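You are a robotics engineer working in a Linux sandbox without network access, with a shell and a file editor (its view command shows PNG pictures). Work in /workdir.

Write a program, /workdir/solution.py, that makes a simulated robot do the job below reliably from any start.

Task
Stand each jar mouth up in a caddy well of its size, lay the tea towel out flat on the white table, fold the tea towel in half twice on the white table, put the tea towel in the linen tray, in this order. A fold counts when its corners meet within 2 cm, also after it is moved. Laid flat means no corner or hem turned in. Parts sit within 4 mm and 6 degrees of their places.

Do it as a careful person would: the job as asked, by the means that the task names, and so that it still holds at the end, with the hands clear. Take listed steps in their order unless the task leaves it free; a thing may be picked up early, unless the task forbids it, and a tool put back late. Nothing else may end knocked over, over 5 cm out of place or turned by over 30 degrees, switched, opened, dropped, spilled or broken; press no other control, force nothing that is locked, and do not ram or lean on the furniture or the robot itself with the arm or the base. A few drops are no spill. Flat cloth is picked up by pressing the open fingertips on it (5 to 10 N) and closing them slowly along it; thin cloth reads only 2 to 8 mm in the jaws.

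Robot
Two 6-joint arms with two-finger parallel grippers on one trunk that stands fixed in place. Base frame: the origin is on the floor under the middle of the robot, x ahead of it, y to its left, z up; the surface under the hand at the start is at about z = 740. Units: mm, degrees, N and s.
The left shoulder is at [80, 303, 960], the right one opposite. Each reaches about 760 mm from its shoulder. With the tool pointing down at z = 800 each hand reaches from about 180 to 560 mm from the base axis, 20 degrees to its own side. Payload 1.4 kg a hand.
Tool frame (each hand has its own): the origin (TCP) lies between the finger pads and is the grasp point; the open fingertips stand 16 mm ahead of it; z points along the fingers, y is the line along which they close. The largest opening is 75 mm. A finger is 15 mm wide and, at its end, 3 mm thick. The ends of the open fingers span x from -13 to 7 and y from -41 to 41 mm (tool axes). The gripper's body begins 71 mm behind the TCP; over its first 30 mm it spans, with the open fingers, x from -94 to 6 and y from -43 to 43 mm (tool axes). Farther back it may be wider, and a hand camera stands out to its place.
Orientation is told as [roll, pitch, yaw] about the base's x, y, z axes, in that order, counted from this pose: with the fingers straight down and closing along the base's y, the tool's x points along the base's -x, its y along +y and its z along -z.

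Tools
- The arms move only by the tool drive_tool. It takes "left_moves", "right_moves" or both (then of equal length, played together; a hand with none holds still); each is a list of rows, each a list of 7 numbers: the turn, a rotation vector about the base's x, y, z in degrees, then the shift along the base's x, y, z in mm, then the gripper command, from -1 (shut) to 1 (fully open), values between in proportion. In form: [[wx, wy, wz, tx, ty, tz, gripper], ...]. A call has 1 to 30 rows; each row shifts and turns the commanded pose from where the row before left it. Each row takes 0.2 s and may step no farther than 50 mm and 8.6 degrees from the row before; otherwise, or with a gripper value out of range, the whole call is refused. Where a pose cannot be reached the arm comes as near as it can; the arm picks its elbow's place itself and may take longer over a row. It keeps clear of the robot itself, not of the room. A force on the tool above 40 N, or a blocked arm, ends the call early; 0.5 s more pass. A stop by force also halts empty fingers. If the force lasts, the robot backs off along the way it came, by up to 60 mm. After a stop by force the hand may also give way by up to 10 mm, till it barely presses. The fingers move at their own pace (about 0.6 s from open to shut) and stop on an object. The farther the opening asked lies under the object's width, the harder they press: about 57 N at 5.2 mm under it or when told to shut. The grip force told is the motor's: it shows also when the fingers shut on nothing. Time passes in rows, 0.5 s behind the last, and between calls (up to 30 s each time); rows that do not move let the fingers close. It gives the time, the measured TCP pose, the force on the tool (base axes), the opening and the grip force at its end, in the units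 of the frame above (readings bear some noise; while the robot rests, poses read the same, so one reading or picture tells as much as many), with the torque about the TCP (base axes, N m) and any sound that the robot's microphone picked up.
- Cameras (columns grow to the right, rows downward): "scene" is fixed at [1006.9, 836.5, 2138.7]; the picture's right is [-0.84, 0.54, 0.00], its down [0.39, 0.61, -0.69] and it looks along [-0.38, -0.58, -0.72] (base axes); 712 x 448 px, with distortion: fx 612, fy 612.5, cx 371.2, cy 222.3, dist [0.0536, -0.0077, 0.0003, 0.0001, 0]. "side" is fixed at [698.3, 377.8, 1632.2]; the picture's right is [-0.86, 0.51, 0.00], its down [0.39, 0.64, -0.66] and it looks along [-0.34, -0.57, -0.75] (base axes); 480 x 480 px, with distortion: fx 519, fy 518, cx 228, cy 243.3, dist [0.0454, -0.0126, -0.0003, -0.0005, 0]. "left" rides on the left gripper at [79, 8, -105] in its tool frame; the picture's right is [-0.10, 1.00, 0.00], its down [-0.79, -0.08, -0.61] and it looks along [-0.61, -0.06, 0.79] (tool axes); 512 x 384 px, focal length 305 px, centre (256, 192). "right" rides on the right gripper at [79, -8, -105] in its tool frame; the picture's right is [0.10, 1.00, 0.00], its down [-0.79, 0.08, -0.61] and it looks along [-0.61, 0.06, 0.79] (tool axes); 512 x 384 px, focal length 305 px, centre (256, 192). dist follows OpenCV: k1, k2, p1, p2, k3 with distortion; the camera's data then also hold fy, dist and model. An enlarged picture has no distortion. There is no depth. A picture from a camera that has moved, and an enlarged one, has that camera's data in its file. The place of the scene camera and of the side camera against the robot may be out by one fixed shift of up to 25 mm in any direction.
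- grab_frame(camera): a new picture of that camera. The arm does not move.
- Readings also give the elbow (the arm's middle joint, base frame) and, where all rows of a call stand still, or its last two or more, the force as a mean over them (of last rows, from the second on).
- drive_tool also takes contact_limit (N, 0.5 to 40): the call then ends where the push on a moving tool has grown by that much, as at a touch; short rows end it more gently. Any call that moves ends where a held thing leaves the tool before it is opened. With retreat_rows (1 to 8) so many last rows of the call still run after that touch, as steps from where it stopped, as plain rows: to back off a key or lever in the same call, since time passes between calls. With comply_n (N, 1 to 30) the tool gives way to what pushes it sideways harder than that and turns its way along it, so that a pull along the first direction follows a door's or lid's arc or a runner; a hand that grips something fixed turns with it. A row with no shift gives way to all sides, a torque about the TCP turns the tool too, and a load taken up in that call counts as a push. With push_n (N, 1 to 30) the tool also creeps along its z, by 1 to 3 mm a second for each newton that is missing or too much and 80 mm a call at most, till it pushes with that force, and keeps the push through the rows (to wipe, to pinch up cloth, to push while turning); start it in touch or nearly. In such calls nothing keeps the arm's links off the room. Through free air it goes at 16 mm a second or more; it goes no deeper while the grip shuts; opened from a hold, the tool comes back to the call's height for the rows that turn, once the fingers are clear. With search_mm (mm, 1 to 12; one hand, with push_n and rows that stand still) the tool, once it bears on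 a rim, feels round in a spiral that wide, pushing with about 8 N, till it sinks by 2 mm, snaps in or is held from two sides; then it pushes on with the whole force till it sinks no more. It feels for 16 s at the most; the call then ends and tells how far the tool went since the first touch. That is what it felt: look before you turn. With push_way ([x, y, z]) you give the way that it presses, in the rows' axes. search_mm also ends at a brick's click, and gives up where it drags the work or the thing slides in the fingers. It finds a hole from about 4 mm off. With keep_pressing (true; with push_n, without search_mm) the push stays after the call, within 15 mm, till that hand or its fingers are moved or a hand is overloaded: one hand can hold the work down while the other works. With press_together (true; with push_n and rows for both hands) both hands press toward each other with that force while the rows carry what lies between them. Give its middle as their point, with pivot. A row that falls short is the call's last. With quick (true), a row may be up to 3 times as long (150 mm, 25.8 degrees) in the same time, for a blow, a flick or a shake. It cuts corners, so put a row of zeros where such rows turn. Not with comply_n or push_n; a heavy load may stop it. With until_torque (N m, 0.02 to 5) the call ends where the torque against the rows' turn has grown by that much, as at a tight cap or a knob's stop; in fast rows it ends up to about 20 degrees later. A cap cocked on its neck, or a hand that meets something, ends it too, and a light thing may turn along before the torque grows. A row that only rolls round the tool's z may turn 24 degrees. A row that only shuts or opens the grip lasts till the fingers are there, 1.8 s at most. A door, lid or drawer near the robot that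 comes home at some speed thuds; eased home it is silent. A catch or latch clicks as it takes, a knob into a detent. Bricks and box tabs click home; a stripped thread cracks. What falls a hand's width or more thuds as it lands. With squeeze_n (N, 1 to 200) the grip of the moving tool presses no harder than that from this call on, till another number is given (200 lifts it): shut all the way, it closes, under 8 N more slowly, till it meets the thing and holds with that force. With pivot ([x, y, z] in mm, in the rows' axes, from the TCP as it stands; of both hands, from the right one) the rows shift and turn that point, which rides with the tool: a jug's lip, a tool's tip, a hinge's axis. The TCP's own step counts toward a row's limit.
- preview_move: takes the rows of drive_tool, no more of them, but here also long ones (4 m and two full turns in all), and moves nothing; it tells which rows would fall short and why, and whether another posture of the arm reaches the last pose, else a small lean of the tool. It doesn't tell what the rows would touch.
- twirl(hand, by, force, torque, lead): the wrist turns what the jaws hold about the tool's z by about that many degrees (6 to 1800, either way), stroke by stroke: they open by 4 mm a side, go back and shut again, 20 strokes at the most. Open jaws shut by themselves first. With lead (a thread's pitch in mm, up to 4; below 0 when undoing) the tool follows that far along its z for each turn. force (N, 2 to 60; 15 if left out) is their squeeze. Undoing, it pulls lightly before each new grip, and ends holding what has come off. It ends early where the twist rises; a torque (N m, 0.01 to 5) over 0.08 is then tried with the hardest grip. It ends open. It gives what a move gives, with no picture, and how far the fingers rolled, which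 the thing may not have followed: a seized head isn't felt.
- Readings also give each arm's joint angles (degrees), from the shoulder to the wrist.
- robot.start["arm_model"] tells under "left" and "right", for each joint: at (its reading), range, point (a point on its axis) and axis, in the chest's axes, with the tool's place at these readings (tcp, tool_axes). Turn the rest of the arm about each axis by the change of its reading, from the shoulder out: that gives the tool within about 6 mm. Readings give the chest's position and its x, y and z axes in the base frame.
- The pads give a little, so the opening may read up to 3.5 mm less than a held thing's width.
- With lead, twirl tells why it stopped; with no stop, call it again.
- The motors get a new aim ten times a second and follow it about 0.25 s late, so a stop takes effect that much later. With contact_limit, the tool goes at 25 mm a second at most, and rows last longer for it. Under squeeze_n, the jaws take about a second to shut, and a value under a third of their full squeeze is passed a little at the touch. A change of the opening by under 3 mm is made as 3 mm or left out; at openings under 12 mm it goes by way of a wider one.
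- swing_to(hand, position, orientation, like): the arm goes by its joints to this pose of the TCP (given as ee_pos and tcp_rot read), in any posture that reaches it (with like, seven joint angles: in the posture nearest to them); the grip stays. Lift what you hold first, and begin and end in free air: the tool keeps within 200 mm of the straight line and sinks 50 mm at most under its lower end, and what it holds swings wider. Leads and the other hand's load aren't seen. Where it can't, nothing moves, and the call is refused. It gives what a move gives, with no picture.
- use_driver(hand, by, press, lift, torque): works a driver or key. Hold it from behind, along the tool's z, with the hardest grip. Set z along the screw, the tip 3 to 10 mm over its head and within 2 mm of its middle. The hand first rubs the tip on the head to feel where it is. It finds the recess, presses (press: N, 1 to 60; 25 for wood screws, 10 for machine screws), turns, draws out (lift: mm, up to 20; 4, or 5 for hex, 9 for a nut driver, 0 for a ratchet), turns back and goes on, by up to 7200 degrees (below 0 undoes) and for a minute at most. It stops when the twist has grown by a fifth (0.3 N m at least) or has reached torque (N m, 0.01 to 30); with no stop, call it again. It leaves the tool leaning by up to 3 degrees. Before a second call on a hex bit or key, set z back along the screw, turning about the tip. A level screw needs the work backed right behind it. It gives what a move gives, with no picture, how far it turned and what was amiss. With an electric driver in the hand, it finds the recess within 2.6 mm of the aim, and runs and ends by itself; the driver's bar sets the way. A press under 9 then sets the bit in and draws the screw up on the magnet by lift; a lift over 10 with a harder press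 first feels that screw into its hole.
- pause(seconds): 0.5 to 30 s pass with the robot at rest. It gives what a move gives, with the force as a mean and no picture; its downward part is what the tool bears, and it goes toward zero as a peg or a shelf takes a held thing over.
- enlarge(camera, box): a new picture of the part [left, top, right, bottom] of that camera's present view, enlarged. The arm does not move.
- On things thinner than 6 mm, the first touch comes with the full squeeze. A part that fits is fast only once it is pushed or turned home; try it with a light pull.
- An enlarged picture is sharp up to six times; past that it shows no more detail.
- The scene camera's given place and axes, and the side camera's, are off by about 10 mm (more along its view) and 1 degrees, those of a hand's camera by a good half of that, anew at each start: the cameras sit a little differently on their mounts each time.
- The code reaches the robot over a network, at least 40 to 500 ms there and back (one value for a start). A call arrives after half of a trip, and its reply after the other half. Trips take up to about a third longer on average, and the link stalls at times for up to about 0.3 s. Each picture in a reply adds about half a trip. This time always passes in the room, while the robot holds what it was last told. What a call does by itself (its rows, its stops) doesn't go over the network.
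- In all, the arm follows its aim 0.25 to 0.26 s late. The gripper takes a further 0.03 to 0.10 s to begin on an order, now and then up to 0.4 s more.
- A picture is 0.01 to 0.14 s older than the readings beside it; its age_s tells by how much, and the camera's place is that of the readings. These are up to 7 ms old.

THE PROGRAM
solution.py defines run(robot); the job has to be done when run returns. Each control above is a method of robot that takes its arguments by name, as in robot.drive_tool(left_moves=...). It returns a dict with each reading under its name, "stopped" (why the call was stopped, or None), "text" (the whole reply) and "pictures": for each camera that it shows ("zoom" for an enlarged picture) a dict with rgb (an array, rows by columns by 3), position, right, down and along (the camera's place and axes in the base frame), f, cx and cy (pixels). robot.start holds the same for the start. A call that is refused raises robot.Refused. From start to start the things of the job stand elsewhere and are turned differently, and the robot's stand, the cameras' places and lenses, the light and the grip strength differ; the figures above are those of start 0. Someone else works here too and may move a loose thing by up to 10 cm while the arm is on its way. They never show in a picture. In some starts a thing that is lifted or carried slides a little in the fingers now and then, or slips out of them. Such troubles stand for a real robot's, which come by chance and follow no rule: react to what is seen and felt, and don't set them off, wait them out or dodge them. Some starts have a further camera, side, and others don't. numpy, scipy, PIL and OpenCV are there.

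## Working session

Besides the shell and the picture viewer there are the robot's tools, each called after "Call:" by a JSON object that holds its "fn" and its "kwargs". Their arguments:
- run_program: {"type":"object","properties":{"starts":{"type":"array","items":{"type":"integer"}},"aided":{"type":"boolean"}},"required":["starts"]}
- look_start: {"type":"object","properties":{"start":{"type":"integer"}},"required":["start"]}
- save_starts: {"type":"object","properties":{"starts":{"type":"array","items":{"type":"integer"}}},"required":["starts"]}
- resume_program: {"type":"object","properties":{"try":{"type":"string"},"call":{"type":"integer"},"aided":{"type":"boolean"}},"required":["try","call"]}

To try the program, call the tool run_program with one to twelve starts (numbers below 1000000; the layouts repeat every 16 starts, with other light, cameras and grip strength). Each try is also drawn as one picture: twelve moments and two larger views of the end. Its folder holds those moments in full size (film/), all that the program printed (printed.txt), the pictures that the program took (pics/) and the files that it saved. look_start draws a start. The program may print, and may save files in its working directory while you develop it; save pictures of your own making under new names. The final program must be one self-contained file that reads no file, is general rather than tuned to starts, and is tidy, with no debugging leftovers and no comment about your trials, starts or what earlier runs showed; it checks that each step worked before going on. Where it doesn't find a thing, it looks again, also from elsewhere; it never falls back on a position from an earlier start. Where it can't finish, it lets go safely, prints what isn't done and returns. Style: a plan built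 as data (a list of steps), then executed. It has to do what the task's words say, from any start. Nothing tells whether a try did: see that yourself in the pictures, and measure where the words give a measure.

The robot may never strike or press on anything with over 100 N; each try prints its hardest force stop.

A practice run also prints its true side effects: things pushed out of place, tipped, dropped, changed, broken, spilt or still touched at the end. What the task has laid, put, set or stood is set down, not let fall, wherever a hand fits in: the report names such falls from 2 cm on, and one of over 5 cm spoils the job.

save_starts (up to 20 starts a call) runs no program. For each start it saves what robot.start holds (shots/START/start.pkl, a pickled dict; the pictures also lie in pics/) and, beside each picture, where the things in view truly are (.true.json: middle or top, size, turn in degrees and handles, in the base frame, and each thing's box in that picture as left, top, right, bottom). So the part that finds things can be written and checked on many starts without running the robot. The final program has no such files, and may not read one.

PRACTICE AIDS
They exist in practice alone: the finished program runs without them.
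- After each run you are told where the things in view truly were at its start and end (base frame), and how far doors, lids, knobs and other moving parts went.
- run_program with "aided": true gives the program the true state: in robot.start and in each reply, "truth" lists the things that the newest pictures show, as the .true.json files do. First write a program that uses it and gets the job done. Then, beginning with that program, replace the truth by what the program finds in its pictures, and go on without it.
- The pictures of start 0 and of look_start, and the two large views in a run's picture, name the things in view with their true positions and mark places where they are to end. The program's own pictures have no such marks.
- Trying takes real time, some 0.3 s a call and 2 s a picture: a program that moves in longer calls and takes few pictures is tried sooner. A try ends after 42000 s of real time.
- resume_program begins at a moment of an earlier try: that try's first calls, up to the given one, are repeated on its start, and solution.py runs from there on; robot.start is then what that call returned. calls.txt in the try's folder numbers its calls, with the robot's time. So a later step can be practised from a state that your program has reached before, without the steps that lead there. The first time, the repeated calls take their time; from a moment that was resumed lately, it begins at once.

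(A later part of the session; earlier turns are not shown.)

```bash
cd /workdir; cat src/45_room.py src/60_jar_plan.py src/62_jar_move.py
```

```text
# ---------------------------------------------------------------------------------------- the room

SAFE_RADIUS, SAFE_HEIGHT = 490.0, TABLE_Z + 105


class Room:
    """What is known to stand around the robot."""

    def __init__(self):
        self.table = self.tray = self.caddy = self.jars = None
        self.towel = np.zeros((0, 2))

    @property
    def free_wells(self):
        return [well for well in range(len(WELL_PLACES)) if all(jar.well != well for jar in self.jars)]

    def move_caddy(self, place):
        self.caddy.place[:] = place
        for jar in self.jars:
            if jar.well is not None:
                jar.foot = well_foot(self.caddy, jar.well)

    def from_towel(self, points):
        """Level distance from points to the towel, as it was last seen."""
        return KDTree(self.towel).query(points[..., :2])[0]

    def floor(self, point):
        """The height at which things lie there."""
        return TRAY_FLOOR if self.tray.outside(point) < 0 else TABLE_Z

    def open_table(self, points):
        """How far the bare table reaches round points on it."""
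        return np.min([self.free_space(points), self.tray.outside(points), -self.table.outside(points)], axis=0)

    def before_wall(self, points):
        """How far points lie short of the wall, which runs along the table's far edge."""
        away = self.table.axes[:, 1] * np.sign(self.table.axes[:, 1] @ self.table.middle)
        return TABLE_HALF[1] - (points - self.table.middle) @ away

    def free_space(self, points, ignore=()):
        """Distance from points to the nearest thing, the table's top aside."""
        height = points[..., 2]
        beside = abs(points[..., :2] - TRUNK_MIDDLE) - TRUNK_HALF
        gaps = [outside_prism(outside_prism(beside[..., 0], beside[..., 1]),
                              np.maximum(height - TRUNK_TOP, TRUNK_BOTTOM - height)),
                norm(points[..., :2] - MAST_PLACE) - MAST_RADIUS - 30]
        if self.table:
            gaps.append(self.before_wall(points))
        if self.caddy and self.caddy not in ignore:
            gaps.append(outside_prism(self.caddy.outside(points), height - CADDY_TOP))
        if self.tray:
            gaps.append(outside_prism(abs(self.tray.outside(points) + 2) - 2, height - TRAY_TOP))
        if self.jars is None:
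            gaps.append(height - SAFE_HEIGHT)
        for jar in self.jars or ():
            if jar not in ignore:
                gaps.append(jar.distance(points))
        return np.min(gaps, axis=0)

    def clearance(self, arm, joints, opening=FULL_OPENING, ignore=(), lift=0.0):
        """Distance from an arm to the nearest thing.

        The fingertips may touch the table, and count as higher by `lift` against all else.
        """
        centres, radii = arm.balls(joints, opening)
        over_table = centres[..., 2] - TABLE_Z + np.where(radii < 6, 25, 0)
        gaps = np.minimum(self.free_space(centres + np.outer(radii < 9, lift * UP), ignore), over_table)
        if not self.table:
            gaps = np.minimum(gaps, SAFE_RADIUS - norm((centres - arm.base)[..., :2]))
        return np.minimum((gaps - radii).min(axis=-1), arm.own_gap(centres, radii))


def gap_between(arm, joints, other, other_joints, openings=(FULL_OPENING, FULL_OPENING)):
    """Distance between the two arms, as they are or, if that is less, as the robot reads them."""
    return np.minimum(*(ball_gap(*arm.balls(joints - share * arm.offset, openings[0]),
                                 *other.balls(other_joints - share * other.offset, openings[1])) for share in (0, 1)))


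def ball_gap(mine, my_radii, theirs, their_radii):
    squares = ((mine ** 2).sum(-1)[..., :, None] + (theirs ** 2).sum(-1)[..., None, :]
               - 2 * mine @ np.swapaxes(theirs, -1, -2))
    sway = LIMB_SWAY * (np.arange(len(my_radii)) >= HAND_COUNT)
    return (np.sqrt(np.maximum(squares, 0)) - (my_radii + sway)[:, None] - their_radii - sway).min(axis=(-1, -2))


# ------------------------------------------------------------------------------- planning the jars

GRIP_LEANS, GRIP_YAWS = np.arange(-50, 81, 5) * DEG, np.arange(-104, 105, 8) * DEG
JAR_HOVER, WELL_FLOOR = 65.0, TABLE_Z + 10


@dataclass
class Transfer:
    """How a jar gets to its goal, which is in a well or at a better place on the table."""
    jar: Jar
    goal: Jar
    arm: Arm
    lean: float
    pick_yaw: float
    place_yaw: float
    merit: float


def jar_opening(kind, spare):
    return min(2 * (kind.radius + spare), FULL_OPENING)


def jar_grip(arm, kind, foot, axes, lean):
    """Joint angles that hold a jar by the top of its body, the fingers leaning along its x axis."""
    tip_height = max(kind.shoulder - 26, CADDY_TOP - WELL_FLOOR + 7)
    height = tip_height + FINGERTIP[2] * np.cos(lean) + 3 * abs(np.sin(lean))
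    return arm.inverse(foot + height[..., None] * axes[..., 2], axes @ attitude(0, lean))


def well_foot(caddy, well):
    return caddy.to_room(np.array([WELL_PLACES[well], 0, WELL_FLOOR]))


def kind_for(well):
    return max((kind for kind in JAR_KINDS if kind.radius < WELL_RADII[well]), key=lambda kind: kind.radius)


class JarPlanner:
    """Chooses the order, wells, arms and grips that keep farthest from everything else."""

    def __init__(self, station):
        self.arms, self.room = station.arms, station.room
        self.grips, self.gaps = cache(self.grips), cache(self.gaps)

    def grips(self, arm, jar):
        """For every lean and yaw of a grip on a jar: the yaws, the arm's balls and its fixed margin."""
        yaws = bearing(jar.foot - arm.base) + GRIP_YAWS * (1 if jar.is_upright else 1.65)
        axes = tilted(jar.tilt) @ turn_about(2, yaws)
        low, high = (jar_grip(arm, jar.kind, jar.foot + rise * UP, axes, GRIP_LEANS[:, None]) for rise in (0, JAR_HOVER))
        opening, in_well = jar_opening(jar.kind, 10), self.room.caddy.outside(jar.foot) < 0
        centres, radii = arm.balls(low, opening)
        slack = np.minimum(arm.slack(low), arm.slack(high)) / DEG
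        margins = [self.room.clearance(arm, low, opening, self.room.jars, lift=28 * in_well) - 5,
                   self.room.clearance(arm, high, opening, self.room.jars) - 5,
                   6 + 2 * (centres[..., 2] - radii - TABLE_Z).min(axis=-1), np.where(slack > 0, 8 + 3 * slack, -50)]
        return yaws, (centres, radii), np.min(margins, axis=0)

    def gaps(self, arm, jar, other):
        centres, radii = self.grips(arm, jar)[1]
        return (other.distance(centres) - radii).min(axis=-1)

    def merits(self, arm, jar, others):
        margin = np.min([self.grips(arm, jar)[2]] + [self.gaps(arm, jar, other) for other in others], axis=0)
        return np.minimum(margin, 12 + margin / 5).clip(max=17) - 2 * GRIP_YAWS ** 2

    def transfer(self, jars, jar, goal):
        options = []
        for arm in self.arms:
            pick, place = (self.merits(arm, end, [other for other in jars if other is not jar]) for end in (jar, goal))
            merit = np.minimum(pick.max(axis=1), place.max(axis=1)) - 4 * abs(GRIP_LEANS - 20 * DEG)
            lean = merit.argmax()
            options.append(Transfer(jar, goal, arm, GRIP_LEANS[lean], self.grips(arm, jar)[0][pick[lean].argmax()],
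                                    self.grips(arm, goal)[0][place[lean].argmax()], merit[lean]))
        return max(options, key=lambda option: option.merit)

    def openings(self, jars, goals):
        """The transfers that bring one of the loose jars to a free well."""
        return [self.transfer(jars, jar, goal) for jar, goal in itertools.product(jars, goals)
                if jar.well is None and goal not in jars and goal.kind is jar.kind]

    @staticmethod
    def after(jars, transfer):
        return [transfer.goal if jar is transfer.jar else jar for jar in jars]

    def best_order(self, jars, goals):
        """The best series of transfers and its cost, which is high where a margin is thin."""
        options = []
        for first in self.openings(jars, goals):
            cost, rest = self.best_order(self.after(jars, first), goals)
            options.append((cost + np.exp(-max(first.merit, -8) / 4) * (1 + 0.01 * len(rest)), [first] + rest))
        return min(options, key=lambda option: option[0], default=(0.0, []))

    def way_round(self, jar, goals):
        """A transfer to the free spot of the table from which a jar best gets to a well."""
        room, spots = self.room, table_points(self.room.table, 80)
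        spots = spots[(room.open_table(spots) > 60) & (room.from_towel(spots) > 50) & (norm(spots - room.caddy.middle) < 450)]

        def merit(first):
            onward = self.openings(self.after(room.jars, first), goals)
            return min(first.merit, max(transfer.merit for transfer in onward if transfer.jar is first.goal))

        return max((self.transfer(room.jars, jar, Jar(jar.kind, spot)) for spot in spots), key=merit, default=None)

    def next_transfer(self):
        room = self.room
        goals = [Jar(kind_for(well), well_foot(room.caddy, well), well) for well in room.free_wells]
        order = self.best_order(room.jars, goals)[1]
        if not order:
            raise Trouble("a jar is not in sight")
        worst = min(order, key=lambda transfer: transfer.merit)
        if worst.merit < 3:
            detour = self.way_round(worst.jar, goals)
            if detour and detour.merit > max(worst.merit, -3):
                return detour
        if order[0].merit < -3:
            raise Trouble(f"no grip on a {order[0].jar.kind.name} jar keeps clear")
        return order[0]


# --------------------------------------------------------------------------------- moving the jars

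CARRY_Z = CADDY_TOP + 14
ENTRY_TILT = 13 * DEG


def straight(arm, start, goal):
    """A joint path along which the tool goes straight from one posture to another."""
    (here, axes), (there, goal_axes) = arm.forward(start), arm.forward(goal)
    shares = np.linspace(0, 1, 14)[:, None]
    return arm.inverse(here + shares * (there - here), from_rotvec(shares * to_rotvec(goal_axes @ axes.T)) @ axes)


class JarMove:
    """Takes one jar from the table to its well."""

    def __init__(self, station, transfer):
        self.station, self.rig, self.room = station, station.rig, station.room
        self.plan, self.arm, self.jar, self.kind = transfer, transfer.arm, transfer.jar, transfer.jar.kind
        self.camera, self.well = station.cameras[self.arm.name], transfer.goal.well
        self.foot_in_tool = self.axes_in_tool = None

    @property
    def foot(self):
        position, tool = self.arm.pose
        return position + tool @ self.foot_in_tool

    @property
    def is_held(self):
        return abs(self.arm.width - 2 * self.kind.radius + 1.5) < 4

    @property
    def mouth(self):
        return at_height(well_foot(self.room.caddy, self.well), CADDY_TOP)

    def holding(self, foot, yaw, tilt=np.zeros(3)):
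        """Joint angles that bring the held jar's foot to a place, its top leaning along `tilt`."""
        tool = attitude(yaw, self.plan.lean)
        tool = tilted(tilt) @ tilted(-tilt_of(tool @ self.axes_in_tool[:, 2])) @ tool
        return self.arm.inverse(foot - tool @ self.foot_in_tool, tool)

    def gaps(self, joints, *ignore):
        """Distance from the arm to the room, and from the held jar to all but the caddy."""
        position, tool = self.arm.forward(joints)
        beads = self.foot_in_tool + np.outer([0.1, 0.5, 0.8], self.kind.height * self.axes_in_tool[:, 2])
        beads = position[..., None, :] + beads @ np.swapaxes(tool, -1, -2)
        return np.minimum(self.station.clearance(self.arm, joints, self.arm.width, (self.jar, *ignore)),
                          self.room.free_space(beads, (self.jar, self.room.caddy)).min(axis=-1) - self.kind.radius)

    def move(self, goal, speed=0.3, within=None, rest=1):
        self.rig.follow({self.arm: straight(self.arm, self.arm.joints, goal)}, speed, rest=rest)
        if within:
            self.rig.settle({self.arm: goal}, within, FINGERTIP if self.foot_in_tool is None else self.foot_in_tool)

    def sight_jar(self, foot, axes, spreads):
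        lowest = CADDY_TOP * (self.room.caddy.outside(foot) < 0)
        foot, axes, clarity = measure_jar(self.station.look(self.camera), self.kind, foot, axes, spreads, lowest)
        if clarity < 0.27:
            raise Trouble(f"a {self.kind.name} jar is not where it should be")
        return foot, axes

    def sight_in_hand(self, foot, axes, shift, turn):
        if not self.is_held:
            raise Trouble(f"the fingers do not hold the {self.kind.name} jar")
        foot, axes = self.sight_jar(foot, axes, [shift, 1, shift, 0.3 * DEG, turn, 0])
        position, tool = self.arm.pose
        return (foot - position) @ tool, tool.T @ axes

    def pick(self):
        arm, foot, axes = self.arm, self.jar.foot, tilted(self.jar.tilt) @ turn_about(2, self.plan.pick_yaw)
        sway = 0 if self.jar.is_upright else 2 * DEG

        def grip(rise):
            return jar_grip(arm, self.kind, foot + rise * UP, axes, self.plan.lean)

        self.station.park(self.rig.other(arm))
        arm.opening = jar_opening(self.kind, 10)
        self.station.travel(arm, grip(JAR_HOVER), rest=2)
        foot, axes = self.sight_jar(foot, axes, [*(5 - 2.5 * abs(axes[2])), sway, sway, 0])
        self.move(grip(48), within=3)
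        self.move(grip(0), within=2.5)
        foot, axes = self.sight_jar(foot, axes, [*(3 - abs(axes[2])), sway, 0, 0])
        self.rig.settle({arm: grip(0)}, 2)
        self.rig.set_jaws({arm: 2 * self.kind.radius - 14})
        foot += axes[:, 1] * ((arm.pose[0] - foot) @ axes[:, 1]) / 2
        self.foot_in_tool, self.axes_in_tool = self.sight_in_hand(foot, axes, 1.5, 0.3 * DEG)

    def check_grip(self):
        """Notes it if the jar has slid in the fingers; tells whether it has."""
        foot, axes = self.sight_in_hand(self.foot, self.arm.pose[1] @ self.axes_in_tool, 3, 4 * DEG)
        slid = norm(foot - self.foot_in_tool) > 2.5
        if slid:
            self.foot_in_tool, self.axes_in_tool = foot, axes
        return slid

    def carry(self, goal, yaw):
        """Takes the jar to above a place, round the other jars and over them only if it must."""
        arm, random = self.arm, self.station.random
        tilt = tilt_of(arm.pose[1] @ self.axes_in_tool[:, 2])
        present_yaw = arm.joints[0] + wrap(bearing(tilted(-tilt) @ arm.pose[1][:, 1]) - np.pi / 2 - arm.joints[0])
        direct = np.linspace([*self.foot[:2], present_yaw, *tilt], [*goal[:2], yaw, 0, 0, 0], 4)
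        scales = [1, 1, 0.004, 0.002 * norm(tilt), 0.002 * norm(tilt), 0]
        ways = [direct + np.pad(random.normal(0, spread, (2, 6)) * scales, ((1, 1), (0, 0)))
                for spread in np.linspace(0, 130, 200)]
        for rise, way in itertools.product((0, 45, 85), ways):
            way = resample(way, np.arange(4), np.linspace(0, 3, 46))
            feet = at_height(way, CARRY_Z + rise + self.kind.radius * np.sin(norm(way[:, 3:])))
            path = self.holding(feet, way[:, 2], way[:, 3:])
            gaps = np.minimum(self.gaps(path), self.room.from_towel(feet) - self.kind.radius + rise)
            needed = np.minimum(gaps[0] + 0.1 * norm(feet - feet[0]), gaps[-1] + 0.1 * norm(feet - feet[-1]))
            if (arm.slack(path) > -2 * DEG).all() and (gaps > np.minimum(needed - 2, 14)).all():
                self.move(path[0], within=4)
                self.rig.follow({arm: path}, speed=0.45, rest=2)
                return
        raise Trouble(f"there is no clear way for the {self.kind.name} jar")

    def lookout(self):
        """The place near its well at which the held jar lets the camera see most of the caddy."""
        feet = at_height(self.mouth, CARRY_Z) + square_steps(100, 20)
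        joints = self.holding(feet, np.full(len(feet), self.plan.place_yaw))
        eyes, axes = self.arm.camera(joints)
        points, normals, _ = self.room.caddy.edges
        shown = self.camera.clear_of_fingers(points, (eyes, axes)) & ~behind_jar(eyes, points, self.kind, feet)
        for jar in self.room.jars:
            shown &= ~behind_jar(eyes, points, jar.kind, jar.foot) | (jar is self.jar)
        evidence = np.linalg.eigvalsh(np.einsum("fp,pi,pj->fij", shown, normals[:, :2], normals[:, :2]))[:, 0]
        usable = (self.gaps(joints) > 15) & (self.arm.slack(joints) > 0)
        return feet[(np.minimum(evidence, 16) * usable - 0.05 * norm(feet - self.mouth)).argmax()]

    def find_well(self):
        """Where the mouth of the well lies for this arm; follows the caddy if it has moved."""
        room = self.room
        for _ in range(3):
            self.carry(self.lookout(), self.plan.place_yaw)
            self.check_grip()
            view, mouth = self.station.look(self.camera), self.mouth
            jars = [Jar(self.kind, self.foot) if jar is self.jar else jar for jar in room.jars]
            change, clarity = measure_caddy(view, room.caddy, jars, mouth, [7, 7, 2, 0.25 * DEG, 0.25 * DEG, 2 * DEG])
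            if clarity > 0.42:
                middle = mouth + change[:3] + turn_about(2, change[5]) @ (room.caddy.middle - mouth)
                room.move_caddy([*middle[:2], room.caddy.place[2] + change[5]])
                return mouth + change[:3]
            locate_caddy(self.station, [self.rig.other(self.arm)], [view])
            self.station.park(self.rig.other(self.arm))
        raise Trouble("the well is not in sight")

    def twist_to(self, start, goal, tilts, turns):
        """Slides the jar while twisting it to and fro, which undoes the friction at the well's rim."""
        shares = np.linspace(0, 1, 8 * turns + 1)[1:]
        yaws = self.plan.place_yaw + 5 * DEG * np.sin(2 * np.pi * turns * shares)
        feet, tilts = (first + np.outer(shares, last - first) for first, last in ((start, goal), tilts))
        self.rig.follow({self.arm: self.holding(feet, yaws, tilts)}, speed=0.45)

    def enter(self, mouth):
        """Dips the low edge of the tilted jar into the well, slides it to the wall and rights it."""
        ways, yaw = heading(self.plan.place_yaw + np.arange(8) * np.pi / 4), self.plan.place_yaw
        joints = np.array([self.holding(mouth + step * ways - 6 * UP, np.full(8, yaw), ENTRY_TILT * ways)
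                           for step in (-7, 3)])
        merit = np.minimum(self.gaps(joints, self.room.caddy), 12 + 4 * self.arm.slack(joints) / DEG).min(axis=0).clip(max=12)
        way = ways[(merit + 3 * abs(ways @ heading(yaw + np.pi / 2)) + self.station.random.random(8)).argmax()]
        tilt, upright = ENTRY_TILT * way, np.zeros(3)
        self.move(self.holding(mouth - 5.5 * way + 13 * UP, yaw, tilt), 0.5, within=2.5)
        dipped, at_wall, sunk = (mouth + step * way - depth * UP for step, depth in ((-3, 6), (7, 9), (3, 15)))
        self.move(self.holding(dipped, yaw, tilt), speed=0.15)
        self.twist_to(dipped, at_wall, (tilt, tilt), 1)
        if self.foot[2] > mouth[2] - 6:
            self.twist_to(at_wall, at_wall + 6 * way - 2 * UP, (tilt, tilt), 1)
        self.twist_to(at_wall, sunk, (tilt, upright), 2)
        if -9.5 < self.foot[2] - mouth[2] < -3.5:
            self.twist_to(sunk + 5 * np.cross(way, UP), sunk - 9 * way - 5 * np.cross(way, UP), (upright, upright), 2)
        self.check_grip()
        return self.foot[2] < mouth[2] - 9.5

    def seat(self, mouth):
        """Lowers the jar to the floor of the well that it has entered; tells whether it got there."""
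        floor = mouth[2] - CADDY_TOP + WELL_FLOOR
        for depth in (3, 8):
            self.twist_to(self.foot, at_height((self.foot + mouth) / 2, floor - depth), np.zeros((2, 3)), 1)
            if self.foot[2] < floor + 4:
                return True
        return False

    def release(self):
        """Lets go of the jar, lifts the hand and returns where the jar is seen to stand upright."""
        arm, foot = self.arm, self.foot
        self.rig.follow({arm: [arm.joints]})
        self.foot_in_tool, self.jar.tilt = None, np.zeros(3)
        self.rig.set_jaws({arm: jar_opening(self.kind, 9)})
        position, tool = arm.pose
        self.move(arm.inverse(position + JAR_HOVER * UP, tool), rest=2)
        return self.sight_jar(foot, np.eye(3), [3, 3, 3, 0, 0, 0])[0]

    def set_down(self, foot, yaw):
        self.carry(foot, yaw)
        self.move(self.holding(at_height(foot, TABLE_Z + 6), yaw), within=3)
        self.move(self.holding(at_height(foot, TABLE_Z - 5), yaw), speed=0.15, rest=2)
        self.jar.foot = at_height(self.foot, TABLE_Z)
        self.release()

    def refuge(self):
        """The nearest free spot of the table on which the held jar can be stood."""
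        spots = table_points(self.room.table, 30)
        joints = self.holding(spots, np.full(len(spots), self.plan.place_yaw))
        margin = np.min([self.gaps(joints), 20 + 5 * self.arm.slack(joints) / DEG,
                         self.room.open_table(spots) - 30, self.room.from_towel(spots) - 30], axis=0)
        return spots[(np.minimum(margin, 25) - 0.02 * norm(spots - self.foot)).argmax()]

    def insert(self):
        for _ in range(5):
            mouth = self.find_well()
            self.carry(mouth, self.plan.place_yaw)
            if self.enter(mouth) and self.seat(mouth):
                self.jar.foot = well_foot(self.room.caddy, self.well)
                if abs(self.release()[2] - mouth[2] + CADDY_TOP - WELL_FLOOR) > 10:
                    raise Trouble(f"the {self.kind.name} jar does not stand on its well's floor")
                self.jar.well = self.well
                return
            self.twist_to(self.foot, at_height(self.foot, CARRY_Z), np.zeros((2, 3)), 1)
        raise Trouble(f"the {self.kind.name} jar does not go into its well")

    def run(self):
        self.pick()
        try:
            if self.well is None:
                self.set_down(self.plan.goal.foot, self.plan.place_yaw)
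            else:
                self.insert()
        except Trouble:
            if self.foot_in_tool is not None and self.is_held:
                self.set_down(self.refuge(), self.plan.place_yaw)
            elif self.foot_in_tool is not None:
                self.jar.foot = at_height(self.foot, TABLE_Z)
            raise


def stand_jars(station):
    """Puts the jars into their wells one by one, and looks for them anew after any trouble."""
    room, troubles = station.room, []
    for _ in range(16):
        if not room.free_wells:
            return
        try:
            JarMove(station, JarPlanner(station).next_transfer()).run()
        except Trouble as trouble:
            troubles.append(trouble)
            if len(troubles) == 7:
                break
            station.let_go()
            look_for_jars(station)
    raise Trouble(f"not all jars are in their wells: {troubles[-1] if troubles else 'they are out of reach'}")
```

```bash
cd /workdir; grep -v "SAVED\|single_layer\|sight" runs/094_start80/out.txt | cut -c1-170 | sed -n '70,130p' | grep "HAUL\|TROUBLE\|carry\|STEP"; cat src/20_rig.py src/50_station.py
```

```text
[353 837s r2135 c125] HAUL Spreading CORNER c16.3 gap64 turn2 l [ 239 -199]>[ 217 -138] r [ 301 -393]>[ 336 -465]
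[369 898s r2370 c126] carry ([[2, -1, 2], [0, -1, 1]], [('l', 2.7, 57), ('r', 2.7, 28)], [[532, -329, 1], [384, -47, 3], [264, -190, 9], [334, -402, 13]], [319, 223, 211,
[376 912s r2408 c137] HAUL Spreading CORNER c6.5 gap100 turn-11 r [ 503 -296]>[ 695 -288] l [377 -89]>[576  38]
[395 975s r2641 c139] carry ([[0, 5, 0], [3, -2, 6]], [('r', 2.7, 13), ('l', 2.7, 12)], [[698, -275, 33], [599, 35, 38], [406, -14, 1], [474, -317, 1]], [326, 311, 230, 2
[409 1005s r2696 c149] HAUL Spreading CORNER c12.7 gap109 turn12 l [401 -37]>[ 217 -138] r [ 436 -272]>[ 336 -465]
[425 1062s r2923 c151] carry ([[2, -6, 2], [-3, 4, -1]], [('l', 3.5, 16), ('r', 2.3, 20)], [[539, -407, 16], [425, -170, 12], [250, -174, 23], [347, -421, 3]], [263, 266,
[432 1076s r2966 c173] HAUL Spreading TOP_LAYER c11.0 gap81 turn-6 l [ 239 -178]>[ 213 -311] r [ 525 -373]>[ 466 -523]
[445 1138s r3122 c174] carry ([[3, 4, 1], [1, 0, 0]], [('l', 2.3, 12), ('r', 2.0, 10)], [[493, -557, 5], [433, -210, 1], [211, -337, 8], [473, -396, 8]], [352, 269, 162, 
[452 1153s r3158 c184] HAUL Spreading CORNER c15.2 gap70 turn7 r [ 502 -481]>[ 695 -288] l [ 445 -239]>[576  38]
[471 1218s r3359 c185] carry ([[1, 1, 2], [12, -7, 22]], [('r', 4.3, 15), ('l', 2.3, 22)], [[707, -268, 19], [580, 3, 56], [384, -60, 1], [512, -365, 1]], [302, 331, 219,
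[485 1252s r3417 c188] STEP FAILED the tea towel does not come to lie flat
[487 1256s r3420 c188] STEP lay the tea towel out flat
[487 1256s r3426 c194] HAUL Spreading CORNER c12.3 gap139 turn1 l [391 -79]>[ 217 -138] r [ 475 -330]>[ 336 -465]
[502 1307s r3636 c196] carry ([[3, 1, -4], [-4, 3, -1]], [('l', 2.7, 26), ('r', 2.7, 13)], [[625, -395, 1], [419, -135, 23], [232, -162, 25], [332, -461, 12]], [332, 316,
[509 1318s r3659 c206] HAUL Spreading CORNER c15.8 gap142 turn2 l [ 232 -181]>[ 217 -138] r [ 316 -436]>[ 336 -465]
[527 1379s r3830 c208] carry ([[0, 3, -3], [-1, 0, -1]], [('l', 2.7, 7), ('r', 2.0, 6)], [[611, -322, 1], [413, -29, 1], [211, -143, 39], [334, -458, 39]], [354, 338, 311
[534 1394s r3864 c227] HAUL Spreading CORNER c7.3 gap61 turn-5 r [ 576 -313]>[ 695 -288] l [461 -69]>[576  38]
[552 1466s r4060 c228] carry ([[-4, 8, -5], [9, -4, 9]], [('r', 2.0, 11), ('l', 2.0, 57)], [[698, -258, 34], [568, 16, 44], [340, 4, 1], [448, -350, 6]], [304, 370, 268, 
[566 1497s r4111 c237] HAUL Spreading CORNER c9.4 gap87 turn34 l [362 -29]>[ 221 -263] r [ 443 -318]>[ 487 -486]
[579 1545s r4255 c239] carry ([[1, 4, -3], [-2, 1, 0]], [('l', 2.3, 40), ('r', 1.6, 57)], [[690, -263, 1], [393, -31, 1], [218, -259, 33], [484, -485, 39]], [378, 349, 30
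[600 1594s r4313 c253] HAUL Spreading CORNER c6.1 gap36 turn-2 r [ 656 -251]>[ 677 -262] l [406 -56]>[411 -38]
[615 1648s r4471 c255] carry ([[-4, -1, -4], [0, 4, -1]], [('r', 2.7, 23), ('l', 2.7, 25)], [[676, -250, 33], [425, -33, 27], [221, -197, 1], [495, -467, 7]], [333, 385, 
# ------------------------------------------------------------------------------------------ motion

ROW_SHIFT, ROW_TURN, ROWS_PER_CALL = 48.0, 8.3 * DEG, 30


def row_lengths(arm, joints):
    """The length of each step of a joint path, in rows at full speed."""
    position, tool = arm.forward(joints)
    turn = norm(to_rotvec(tool[1:] @ np.swapaxes(tool[:-1], 1, 2)))
    swing = abs(np.diff(joints, axis=0)).max(axis=1) / 1.3
    return np.maximum(norm(np.diff(position, axis=0)) / ROW_SHIFT, np.maximum(turn, swing) / ROW_TURN)


def resample(values, stations, wanted):
    return np.stack([np.interp(wanted, stations, column) for column in np.transpose(values)], axis=1)


class Rig:
    """Moves the two arms along joint paths, making up for the friction of their soft joints."""

    def __init__(self, robot):
        self.robot = robot
        self.arms = [Arm(name, robot.start) for name in ("left", "right")]

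    def other(self, arm):
        return self.arms[arm is self.arms[0]]

    def call(self, control, **arguments):
        try:
            reply = getattr(self.robot, control)(**arguments)
        except self.robot.Refused as refusal:
            raise Trouble(f"{control} was refused: {refusal}") from refusal
        if "left_ee_pos" in reply:
            for arm in self.arms:
                arm.take(reply)
        return reply

    def send(self, aims, openings=None, **options):
        """Commands, for each arm, a series of joint aims (as read), one row each, and perhaps of openings.

        Returns why the arms did not get through it, if they did not.
        """
        series = {}
        for arm, joints in aims.items():
            jaws = np.full(len(joints), arm.opening) if openings is None else openings
            series[arm] = np.column_stack([[arm.aim, *np.clip(joints, JOINT_LOW, JOINT_HIGH)], [jaws[0], *jaws]])
        while True:
            lengths = np.max([row_lengths(arm, s[:, :6]) for arm, s in series.items()], axis=0)
            if lengths.max() <= 1:
                break
            steps = np.hstack([0] + [i + np.arange(1, n + 1) / n for i, n in enumerate(lengths // 1 + 1)])
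            series = {arm: resample(s, np.arange(len(s)), steps) for arm, s in series.items()}
        for first in range(0, len(lengths), ROWS_PER_CALL):
            parts = {arm: s[first:first + ROWS_PER_CALL + 1] for arm, s in series.items()}
            reply = self.call("drive_tool", **options, **{arm.name + "_moves": self.rows(arm, part) for arm, part in parts.items()})
            for arm, part in parts.items():
                arm.aim, arm.opening = part[-1, :6], part[-1, 6]
            fault = reply["stopped"] or next((key for key in reply if "out of reach" in key), None)
            if fault:
                for arm in self.arms:
                    self.resync(arm)
                if "left the tool" in fault:
                    raise Slip("something slipped from the fingers")
                return fault
        return None

    @staticmethod
    def rows(arm, series):
        position, tool = arm.forward(series[:, :6])
        turns = to_rotvec(tool[1:] @ np.swapaxes(tool[:-1], 1, 2)) / DEG
        grips = np.clip(2 * series[1:, 6] / FULL_OPENING - 1, -1, 1)
        return np.column_stack([turns, np.diff(position, axis=0), grips]).tolist()

    def follow(self, paths, speed=1.0, press=0.0, rest=1, sliding=False, opening=None):
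        """Runs equally long joint paths together; `press` is a downward force and `opening` that of the jaws at their end."""
        paths = {arm: np.vstack([arm.joints, path]) for arm, path in paths.items()}
        lengths = np.max([row_lengths(arm, path) for arm, path in paths.items()], axis=0)
        stations = np.concatenate([[0], np.cumsum(lengths + 1e-6)])
        pace = np.concatenate([[0.6], np.ones(int(stations[-1] / (0.92 * speed))), [0.55, 0.2]])
        wanted = stations[-1] * np.cumsum(pace) / pace.sum()
        aims, steady = {}, {}
        for arm, path in paths.items():
            joints = resample(path, stations, wanted)
            senses = self.senses(path[0], joints, arm.sense)
            aim = arm.to_read(joints, senses) + senses * arm.dead_band(joints)
            torque = arm.jacobian(joints[-1], arm.forward(joints[-1])[0])[2] * -press / 1000
            aims[arm] = np.vstack([aim + sliding * torque / STIFFNESS] + [aim[-1] + torque / STIFFNESS] * rest)
            arm.sense = senses[-1]
            steady[arm] = (joints[-1] - joints[max(len(joints) - 6, 0)]) * arm.sense > 3 * DEG
        shares = np.pad(wanted / wanted[-1], (1, rest), constant_values=(0, 1))[:-1]
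        fault = self.send(aims, opening and arm.opening + shares * (opening - arm.opening))
        if fault and any(norm(arm.tip - arm.tip_at(path[-1])) > 35 for arm, path in paths.items()):
            raise Trouble(f"a move fell short: {fault}")
        if not (press or fault):
            for arm, moved in steady.items():
                ratio = (arm.aim - arm.read) * arm.sense / arm.dead_band(arm.read)
                arm.friction[moved] *= np.clip(ratio[moved], 0.6, 1.6) ** 0.2

    @staticmethod
    def senses(start, joints, sense):
        """The direction in which each joint is travelling at each point of a path."""
        farthest, senses = start, []
        for q in joints:
            sense = np.where(abs(q - farthest) > 0.08 * DEG, np.sign(q - farthest), sense)
            farthest = np.where((q - farthest) * sense > 0, q, farthest)
            senses.append(sense)
        return np.array(senses)

    def settle(self, goals, within=1.0, point=FINGERTIP, tries=4):
        """Nudges sticking joints till a point on each tool is that near to where it should be."""
        for _ in range(tries):
            aims = {}
            for arm, goal in goals.items():
                (position, tool), (wanted, axes) = arm.pose, arm.forward(goal)
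                error = goal - arm.joints
                near = norm(position + tool @ point - wanted - axes @ point) < within
                if near and abs(error).max() < within * 0.8 * DEG:
                    continue
                moving = abs(error) > 0.07 * DEG
                sense = np.where(moving, np.sign(error), arm.sense)
                reversal = (sense - arm.sense) * (0.85 * arm.dead_band(goal) + GEAR_PLAY)
                aims[arm] = [arm.aim + moving * error + reversal] * 2
                arm.sense = sense
            if not aims:
                return
            self.send(aims)

    def set_jaws(self, openings, **options):
        for arm, opening in openings.items():
            arm.opening = opening
        self.send({arm: [arm.aim] * 2 for arm in openings}, **options)

    def resync(self, arm):
        """Makes the command known again after a call that has shifted it by itself."""
        position, tool = arm.forward(arm.read)
        angles = Rotation.from_matrix(tool @ attitude(0, 0).T).as_euler("xyz", degrees=True)
        arm.aim, arm.sense = arm.read.copy(), np.zeros(6)
        with suppress(Trouble):
            self.call("swing_to", hand=arm.name, position=position.tolist(), orientation=angles.tolist(), like=arm.angles)

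    def wait(self, seconds):
        self.call("pause", seconds=seconds)


# -------------------------------------------------------------------------- getting about, looking

FOLDED = np.array([0, -35, 115, 75, 0, 0]) * DEG


class Station:
    """The robot at its table: safe travel, pictures and the calibration."""

    def __init__(self, robot):
        self.rig, self.random = Rig(robot), np.random.default_rng(0)
        self.arms = self.rig.arms
        hands = {arm.name: arm for arm in self.arms}
        self.cameras = {name: Camera(name, picture, hands.get(name))
                        for name, picture in robot.start["pictures"].items()}
        self.forget()

    def forget(self):
        """Drops all that has been learnt of the room and the cameras."""
        self.room = Room()
        self.fixed = [camera for camera in self.cameras.values() if not camera.arm]
        self.calibration = Calibration(self.arms, self.cameras.values())

    def clearance(self, arm, joints, opening=FULL_OPENING, ignore=()):
        """Distance from an arm to the room and to the other arm as it stands."""
        other = self.rig.other(arm)
        return np.minimum(self.room.clearance(arm, joints, opening, ignore),
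                          gap_between(arm, joints, other, other.joints, (opening, other.width)) - 5)

    def route(self, arm, goal, ignore=()):
        """A joint path to the goal that keeps clear, by way of raised postures if need be."""
        start, opening = arm.joints, max(arm.opening, arm.width)
        ends = self.clearance(arm, np.array([start, goal]), opening, ignore)

        def detours(q):
            position, tool = arm.forward(q)
            poses = [position + 50 * UP, position + 110 * UP, position - 70 * tool[:, 2] + 40 * UP]
            postures = [q] + [arm.inverse(p, tool) for p in poses]
            postures += [q + np.array([swivel * arm.side, -lift, 0, 0, 0, 0]) * DEG
                         for swivel, lift in ((0, 15), (0, 30), (10, 3), (25, 0), (25, 20), (-25, 10))]
            postures += [np.append(q[0] + swivel * arm.side * DEG, FOLDED[1:]) for swivel in (0, 35)]
            return [p for p in postures if p is q or arm.slack(p) > 0]

        def length(vias):
            return abs(np.diff([start, *vias, goal], axis=0)).max(axis=1).sum()

        narrow = None
        for vias in sorted(itertools.product(detours(start), detours(goal)), key=length):
            legs = zip((start, *vias), (*vias, goal))
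            path = np.vstack([np.linspace(a, b, int(abs(b - a).max() / (2.5 * DEG)) + 2) for a, b in legs])
            way = np.concatenate([[0], np.cumsum(norm(np.diff(arm.forward(path)[0], axis=0)))])
            needed = np.minimum(22, np.minimum(ends[0] + 0.1 * way, ends[1] + 0.1 * (way[-1] - way)) - 3)
            gaps = self.clearance(arm, path, opening, ignore)
            if (gaps > needed).all():
                return path
            if narrow is None and (gaps > np.minimum(needed - 3, 10)).all():
                narrow = path
        if narrow is None:
            raise Trouble(f"the {arm.name} arm has no clear way")
        return narrow

    def travel(self, arm, goal, ignore=(), speed=1.0, rest=1):
        if abs(goal - arm.joints).max() > 1.5 * DEG:
            self.rig.follow({arm: self.route(arm, goal, ignore)}, speed, rest=rest)

    def visit(self, arm, postures):
        """Travels to the first of some postures to which there is a clear way; returns its number."""
        for number, posture in enumerate(postures[:6]):
            try:
                path = self.route(arm, posture)
            except Trouble:
                continue
            if abs(posture - arm.joints).max() > 1.5 * DEG:
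                self.rig.follow({arm: path}, rest=2)
            return number
        raise Trouble(f"the {arm.name} arm has no clear way")

    def park(self, *arms, showing=np.zeros((0, 3))):
        """Folds arms away, each where it hides least of some points from the fixed cameras."""
        waiting = list(arms or self.arms)
        for number, arm in enumerate(waiting):
            postures = FOLDED + np.outer([55, 90, 125, 20], [arm.side * DEG, 0, 0, 0, 0, 0])
            centres, radii = arm.balls(postures, arm.width)
            cost = 0.03 * abs(postures - arm.joints).max(axis=1) + [0, 0.03, 0.06, 0.06]
            for camera in self.fixed if len(showing) else ():
                eye = camera.pose()[0]
                beside = norm(np.cross(centres[:, :, None] - eye, unit(showing - eye)))
                cost += (beside < radii[:, None] + 15).any(axis=1).mean(axis=1)
            try:
                self.visit(arm, postures[np.argsort(cost + 9 * (self.clearance(arm, postures) < 25))])
            except Trouble:
                if number:
                    raise
                waiting += [self.rig.other(arm), arm]

    def let_go(self, *arms):
        """Opens hands and lifts those that are low off whatever is under them."""
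        for arm in arms or self.arms:
            if arm.opening < FULL_OPENING:
                self.rig.set_jaws({arm: min(max(arm.width + 18, 45), FULL_OPENING)})
            position, tool = arm.pose
            path = arm.inverse(np.linspace(position, at_height(position, SAFE_HEIGHT + 45), 12), tool)
            path = path[np.minimum.accumulate(arm.slack(path)) > min(arm.slack(arm.joints), 0) - 2 * DEG]
            if position[2] < SAFE_HEIGHT + 35:
                self.rig.follow({arm: path}, speed=0.4)
            arm.opening = FULL_OPENING

    def look(self, camera, around=None):
        """A new view; with points `around`, enlarged to what holds them, or None if they are out of sight."""
        if around is not None:
            pixels = camera.pixels(around, camera.pose())
            low, high = (np.clip(edge, 0, camera.size).astype(int) for edge in (pixels.min(0), pixels.max(0)))
            if (high - low).min() < 12:
                return None
            if (camera.size / (high - low)).min() > 1.3:
                reply = self.rig.call("enlarge", camera=camera.name, box=[*low.tolist(), *high.tolist()])
                return View(camera, reply["pictures"]["zoom"], self.arms)
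        return View(camera, self.rig.call("grab_frame", camera=camera.name)["pictures"][camera.name], self.arms)

    def watch(self, around):
        """Views of some points from the fixed cameras."""
        return [view for view in (self.look(camera, around) for camera in self.fixed) if view]

    def viewpoints(self, arm, points, weights=1.0, margin=15):
        """Clear postures that show much of some points, and how steeply they show each (0: not at all)."""
        camera = self.cameras[arm.name]
        joints = self.random.uniform([-1.1, -0.9, 0.7, 0, -0.6, -1.75], [1.1, 1.2, 2.6, 1.45, 0.6, 1.75], (12000, 6))
        joints[:, 0] += bearing(points.mean(axis=0) - arm.base)
        joints = joints[arm.slack(joints) > 0]
        eyes, axes = arm.camera(joints)
        seen = camera.clear_of_fingers(points, (eyes, axes), margin)
        best = np.argsort(-(seen * weights).sum(axis=1), kind="stable")[:500]
        best = best[self.clearance(arm, joints[best]) > 28]
        sight = unit(eyes[best, None] - points)
        steepness = seen[best] * sight[..., 2]
        for z in (TRUNK_BOTTOM, TRUNK_TOP):
            crossing = points + sight * (z - points[:, 2:]) / np.maximum(sight[..., 2:], 1e-3)
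            steepness *= (abs(crossing[..., :2] - TRUNK_MIDDLE) > TRUNK_HALF).any(axis=-1) | (eyes[best, 2:] < z)
        return joints[best], steepness

    def overlook(self, arms, points, enlarged=False):
        """Views, one for each arm listed, that together show as much of some points as can be."""
        views, times_seen = [], np.zeros(len(points))
        for arm in arms:
            weights = 1 / (1 + 3 * times_seen) ** 2
            joints, steepness = self.viewpoints(arm, points, weights)
            if not steepness.any():
                continue
            gain = np.sqrt(steepness) @ weights * (1 - 0.03 * abs(joints - arm.joints).max(axis=1))
            order = np.argsort(-gain)
            times_seen += steepness[order[self.visit(arm, joints[order])]]
            views.append(self.look(self.cameras[arm.name], surroundings(points, 30) if enlarged else None))
        return [view for view in views if view]


def surroundings(points, margin, rise=0.0):
    """The corners of boxes around points, for choosing what to enlarge."""
    steps = np.array(list(itertools.product((-margin, margin), (-margin, margin), (0, rise))))
    return (np.reshape(points, (-1, 1, 3)) + steps).reshape(-1, 3)
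```

View /workdir/runs/094_start80/film.png

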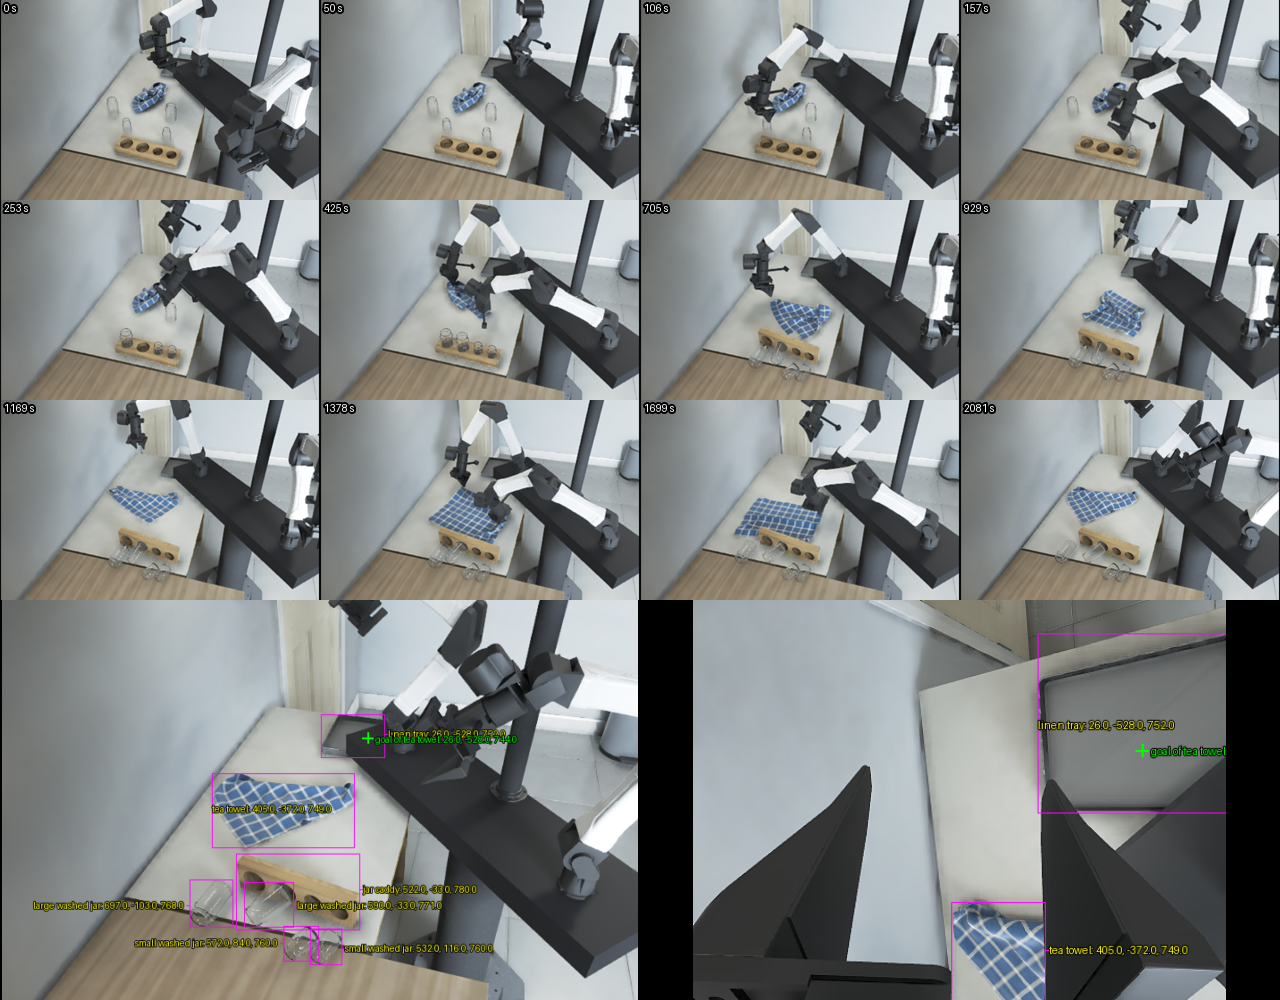

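```bash
cd /workdir; cat > /tmp/e.py <<'E'
import sys; sys.path.insert(0,'/workdir/dev'); from ed import *
sub('72_towel_haul.py',
("""    slant: float = 0.0
""",""),
("""        wanted = turn_about(2, outward + np.pi / 2 + twist) @ turn_about(1, self.slant)
        wanted = wanted @ turn_about(0, self.kind.cant + tilt) @ turn_about(2, flip + roll)
""","""        wanted = turn_about(2, outward + np.pi / 2 + twist) @ turn_about(0, self.kind.cant + tilt) @ turn_about(2, flip + roll)
"""),
("RUCK = Pinch(opening=75, lead=0, strictness=12, within=3, drop=0, depth=70, force=14, firmness=3, parting=58)",
 "PEEL = Pinch(opening=64, lead=32, strictness=6, within=3, drop=14, force=6, bulk=1, cant=3.2 * DEG, firmness=5, parting=48)"),
("HOOK = Pinch(opening=44, lead=38, strictness=12, within=1.5, drop=14, depth=20, force=2,","HOOK = Pinch(opening=46, lead=0, strictness=12, within=1.5, drop=14, depth=28, force=2,"),
("""    def sight(self, arm, rises=range(-9, 10, 3)):""","""    def sight(self, arm):"""),
("for rise in rises]","for rise in range(-9, 10, 3)]"),
("""        self.paths, costs = {}, {}
""","""        self.paths, self.cost, costs = {}, np.inf, {}
        if len(pulls) == 2 and self.room.free_space(np.linspace(*(pull.track[TOP:] for pull in pulls), 15)).min() < 5:
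            return
"""))
between('72_towel_haul.py',"    def scoop(self, arm, *ways):","    def ramp(self, arm, opening):",'''    def clamp(self, arm, posture, share):
        """Shuts a hand that lies on its side, lowering it by a share of its opening towards the lower finger."""
        across = arm.pose[1][:, 1]
        with suppress(Slip):
            self.rig.follow({arm: [arm.shift_tip(posture, -share * arm.opening * np.sign(across[2]) * across)]}, speed=0.15, opening=4.0)
        self.shut({arm: arm.aim})

    def check_hold(self, arm):
        if arm.width < self.pulls[arm].kind.bulk:
            raise Trouble("the finger does not get under the towel")

''')
between('72_towel_haul.py',"class Hooking(Haul):","class Doubling(Haul):",'''class Hooking(Haul):
    """The second hand lifts a corner of the towel, so that the first can put a finger under all layers,
    run it along the edge and shut on it there. The second then strokes its corner flat again."""

    def run(self, towel):
        hook, helper = self.arms
        self.approach(towel)
        self.pinch([helper])
        for first, last, speed in ((2, 3, 0.4), (3, 6, 0.2)):
            self.advance(first * SUBSTEPS, last * SUBSTEPS, speed)
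            self.rig.settle({hook: self.posture(hook, last)}, within=HOOK.within, tries=3)
        self.clamp(hook, self.posture(hook, 6), 0.3)
        self.rig.follow({helper: self.paths[helper][6 * SUBSTEPS:-2 * SUBSTEPS]}, speed=0.3)
        self.rig.settle({helper: self.posture(helper, -2)}, within=3, tries=2)
        self.release([helper])
        self.check_hold(hook)


''')
sub('72_towel_haul.py',
("""        self.hooking.run(towel)
        self.shift(hook, hook.tip_at(self.hooking.posture(hook, 1)) - hook.tip_at(self.posture(hook, 1)))
""","""        self.station.park(helper)
        self.hover([hook])
        self.hooking.shift(hook, self.sight(hook))
        self.hooking.run(towel)
"""),
("""        self.scoop(arm, 8, 16, 24)
        self.clamp(arm, 25)
""","""        inward = -heading(self.pulls[arm].outward[0])
        self.rig.follow({arm: [self.posture(arm, 1, way * inward) for way in (8, 16, 24)]}, speed=0.12, press=SCOOP.force, rest=2, sliding=True)
        self.clamp(arm, arm.shift_tip(arm.joints, 25 * inward), 0.45)
        self.check_hold(arm)
"""))
between('74_towel_steps.py',"def hooking_pulls(hook, helper):","def doublings(",'''def hooking_pulls(hook, helper):
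    """The pulls that bring a hook to the start of its own, from the corner that its mark counts from."""
    corner, (along, inward) = at_height(hook.mark.corner, TABLE_Z), hook.mark.hems
    axes, entry = np.array([along, inward, UP]), (corner - hook.track[0]) @ along + 70
    plough = [*[(entry, -80, 30)] * 2, (entry, -72, 3), (entry, 10, 3), (0.6 * entry, 6, 2), (0, 0, 0), (0, 0, 0)]
    peel = [(15, 52, 0), (15, 48, 12), *[(23, 30, 55)] * 3, (21, 30, 45), (15, 38, PEEL.drop)]
    outward = np.full(len(peel), bearing(-inward))
    return [Pull(hook.arm, HOOK, hook.track[0] + plough @ axes, outward, 0 * UP, flips=hook.flips),
            Pull(helper, PEEL, corner + peel @ axes, outward, (-4, -58, -5) @ axes, replace(hook.mark, spot=(26, 26)))]


''')
sub('74_towel_steps.py',("SLANT = 20 * DEG\n",""),
("HOOK_AHEAD = np.array([0, 4, 8,","HOOK_AHEAD = np.array([13, 13, 10,"),
("TABLE_Z + np.array([21, 18])","TABLE_Z + np.array([27, 35])"),
("size[0] - 40, order[0])","size[0] - 48, order[0])"),
("CREASE_ROLL, DRAG_COSTS, SPAN_COSTS = 6.0,","CREASE_ROLL, DRAG_COSTS, SPAN_COSTS = 14.0,"),
("spots = [(-70, 0), (55, 0), (55, 100), (-45, 80), (-110, 30), (-200, 50), (-200, -40), (-290, 50), (-290, -40)]","spots = [(-70, 0), (55, 0), (55, 100), (-45, 140), (-110, 70), (-200, 80), (-200, -40), (-290, 80), (-290, -40)]"),
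("""    costs = crowding_cost(gaps) + 1.5 * wrap(bearing(axes[..., 0]) - facing) ** 2 + cost_of(placed)
    for _ in range(count if len(middles) else 0):
        spot, turn = np.unravel_index(costs.argmin(), costs.shape)
""","""    costs = crowding_cost(gaps) + 1.5 * wrap(bearing(axes[..., 0]) - facing) ** 2 + cost_of(placed)
    costs[room.caddy.outside(placed(outline)).min(axis=-1) < -8] = np.inf
    for _ in range(count):
        if not np.isfinite(costs).any():
            return
        spot, turn = np.unravel_index(costs.argmin(), costs.shape)
"""))
sub('/workdir/dev/kit3.py',("    trace('scoop',lambda r,h,a,*n:(shot(h,'scoop',[a.name+'!']),frame(h,a))[1],Haul)\n",""),
("trace('clamp',lambda r,h,a,n:","trace('clamp',lambda r,h,a,*n:"),
("shot(h,'free',[] if C is Hooking else ['scene'])","shot(h,'free',[h.arms[1].name+'!'] if C is Hooking else ['scene'])"))
sub('/workdir/dev/x_r.py',("    RUCK.depth,RUCK.parting=[(45,61),(60,58),(40,65)][variant()]\n","    global CREASE_ROLL; CREASE_ROLL=[14,10,14][variant()]\n"))
E
python3 /tmp/e.py; grep -n "def outside" -A8 src/40_find.py; echo 0 > /tmp/variant; python3 build.py x_r.py
```

```text
3564 lines
```

Call:
{"fn": "resume_program", "kwargs": {"try": "094_start86", "call": 307, "aided": true}}

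```text
start 86: the program ran to its end; ended at 938 s after 85 calls; force stops 0; side effects: none; picture: runs/106_start86/film.png
truly, at the start (base frame, mm): jar caddy middle [455.0, 346.0, 757.0], turned 117.0 degrees; small washed jar middle [626.0, 186.0, 773.0], turned -54.0 degrees; small washed jar middle [253.0, 321.0, 773.0], turned -150.0 degrees; large washed jar middle [604.0, 61.0, 787.0], turned -59.0 degrees; large washed jar middle [440.0, 172.0, 787.0], turned -38.0 degrees; tea towel middle [485.0, -101.0, 760.0], its own corners [[476.0, -88.0, 741.0], [487.0, -232.0, 765.0], [465.0, -139.0, 780.0], [490.0, 55.0, 741.0]], 24% lying open; white table top [492.0, -85.0, 740.0], turned 90.0 degrees; tray top [392.0, -405.0, 744.0], turned -90.0 degrees; linen tray middle [392.0, -405.0, 752.0], turned -90.0 degrees
truly, at the end (base frame, mm): jar caddy middle [452.0, 342.0, 757.0], turned 116.0 degrees; small washed jar middle [550.0, 391.0, 783.0], turned -15.0 degrees; small washed jar middle [496.0, 363.0, 783.0], turned 93.0 degrees; large washed jar middle [430.0, 332.0, 797.0], turned -38.0 degrees; large washed jar middle [361.0, 299.0, 797.0], turned -3.0 degrees; tea towel middle [496.0, 15.0, 745.0], its own corners [[441.0, 127.0, 741.0], [433.0, 126.0, 741.0], [453.0, 118.0, 741.0], [477.0, 117.0, 741.0]], 29% lying open; white table top [492.0, -85.0, 740.0], turned 90.0 degrees; tray top [392.0, -405.0, 744.0], turned -90.0 degrees
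```

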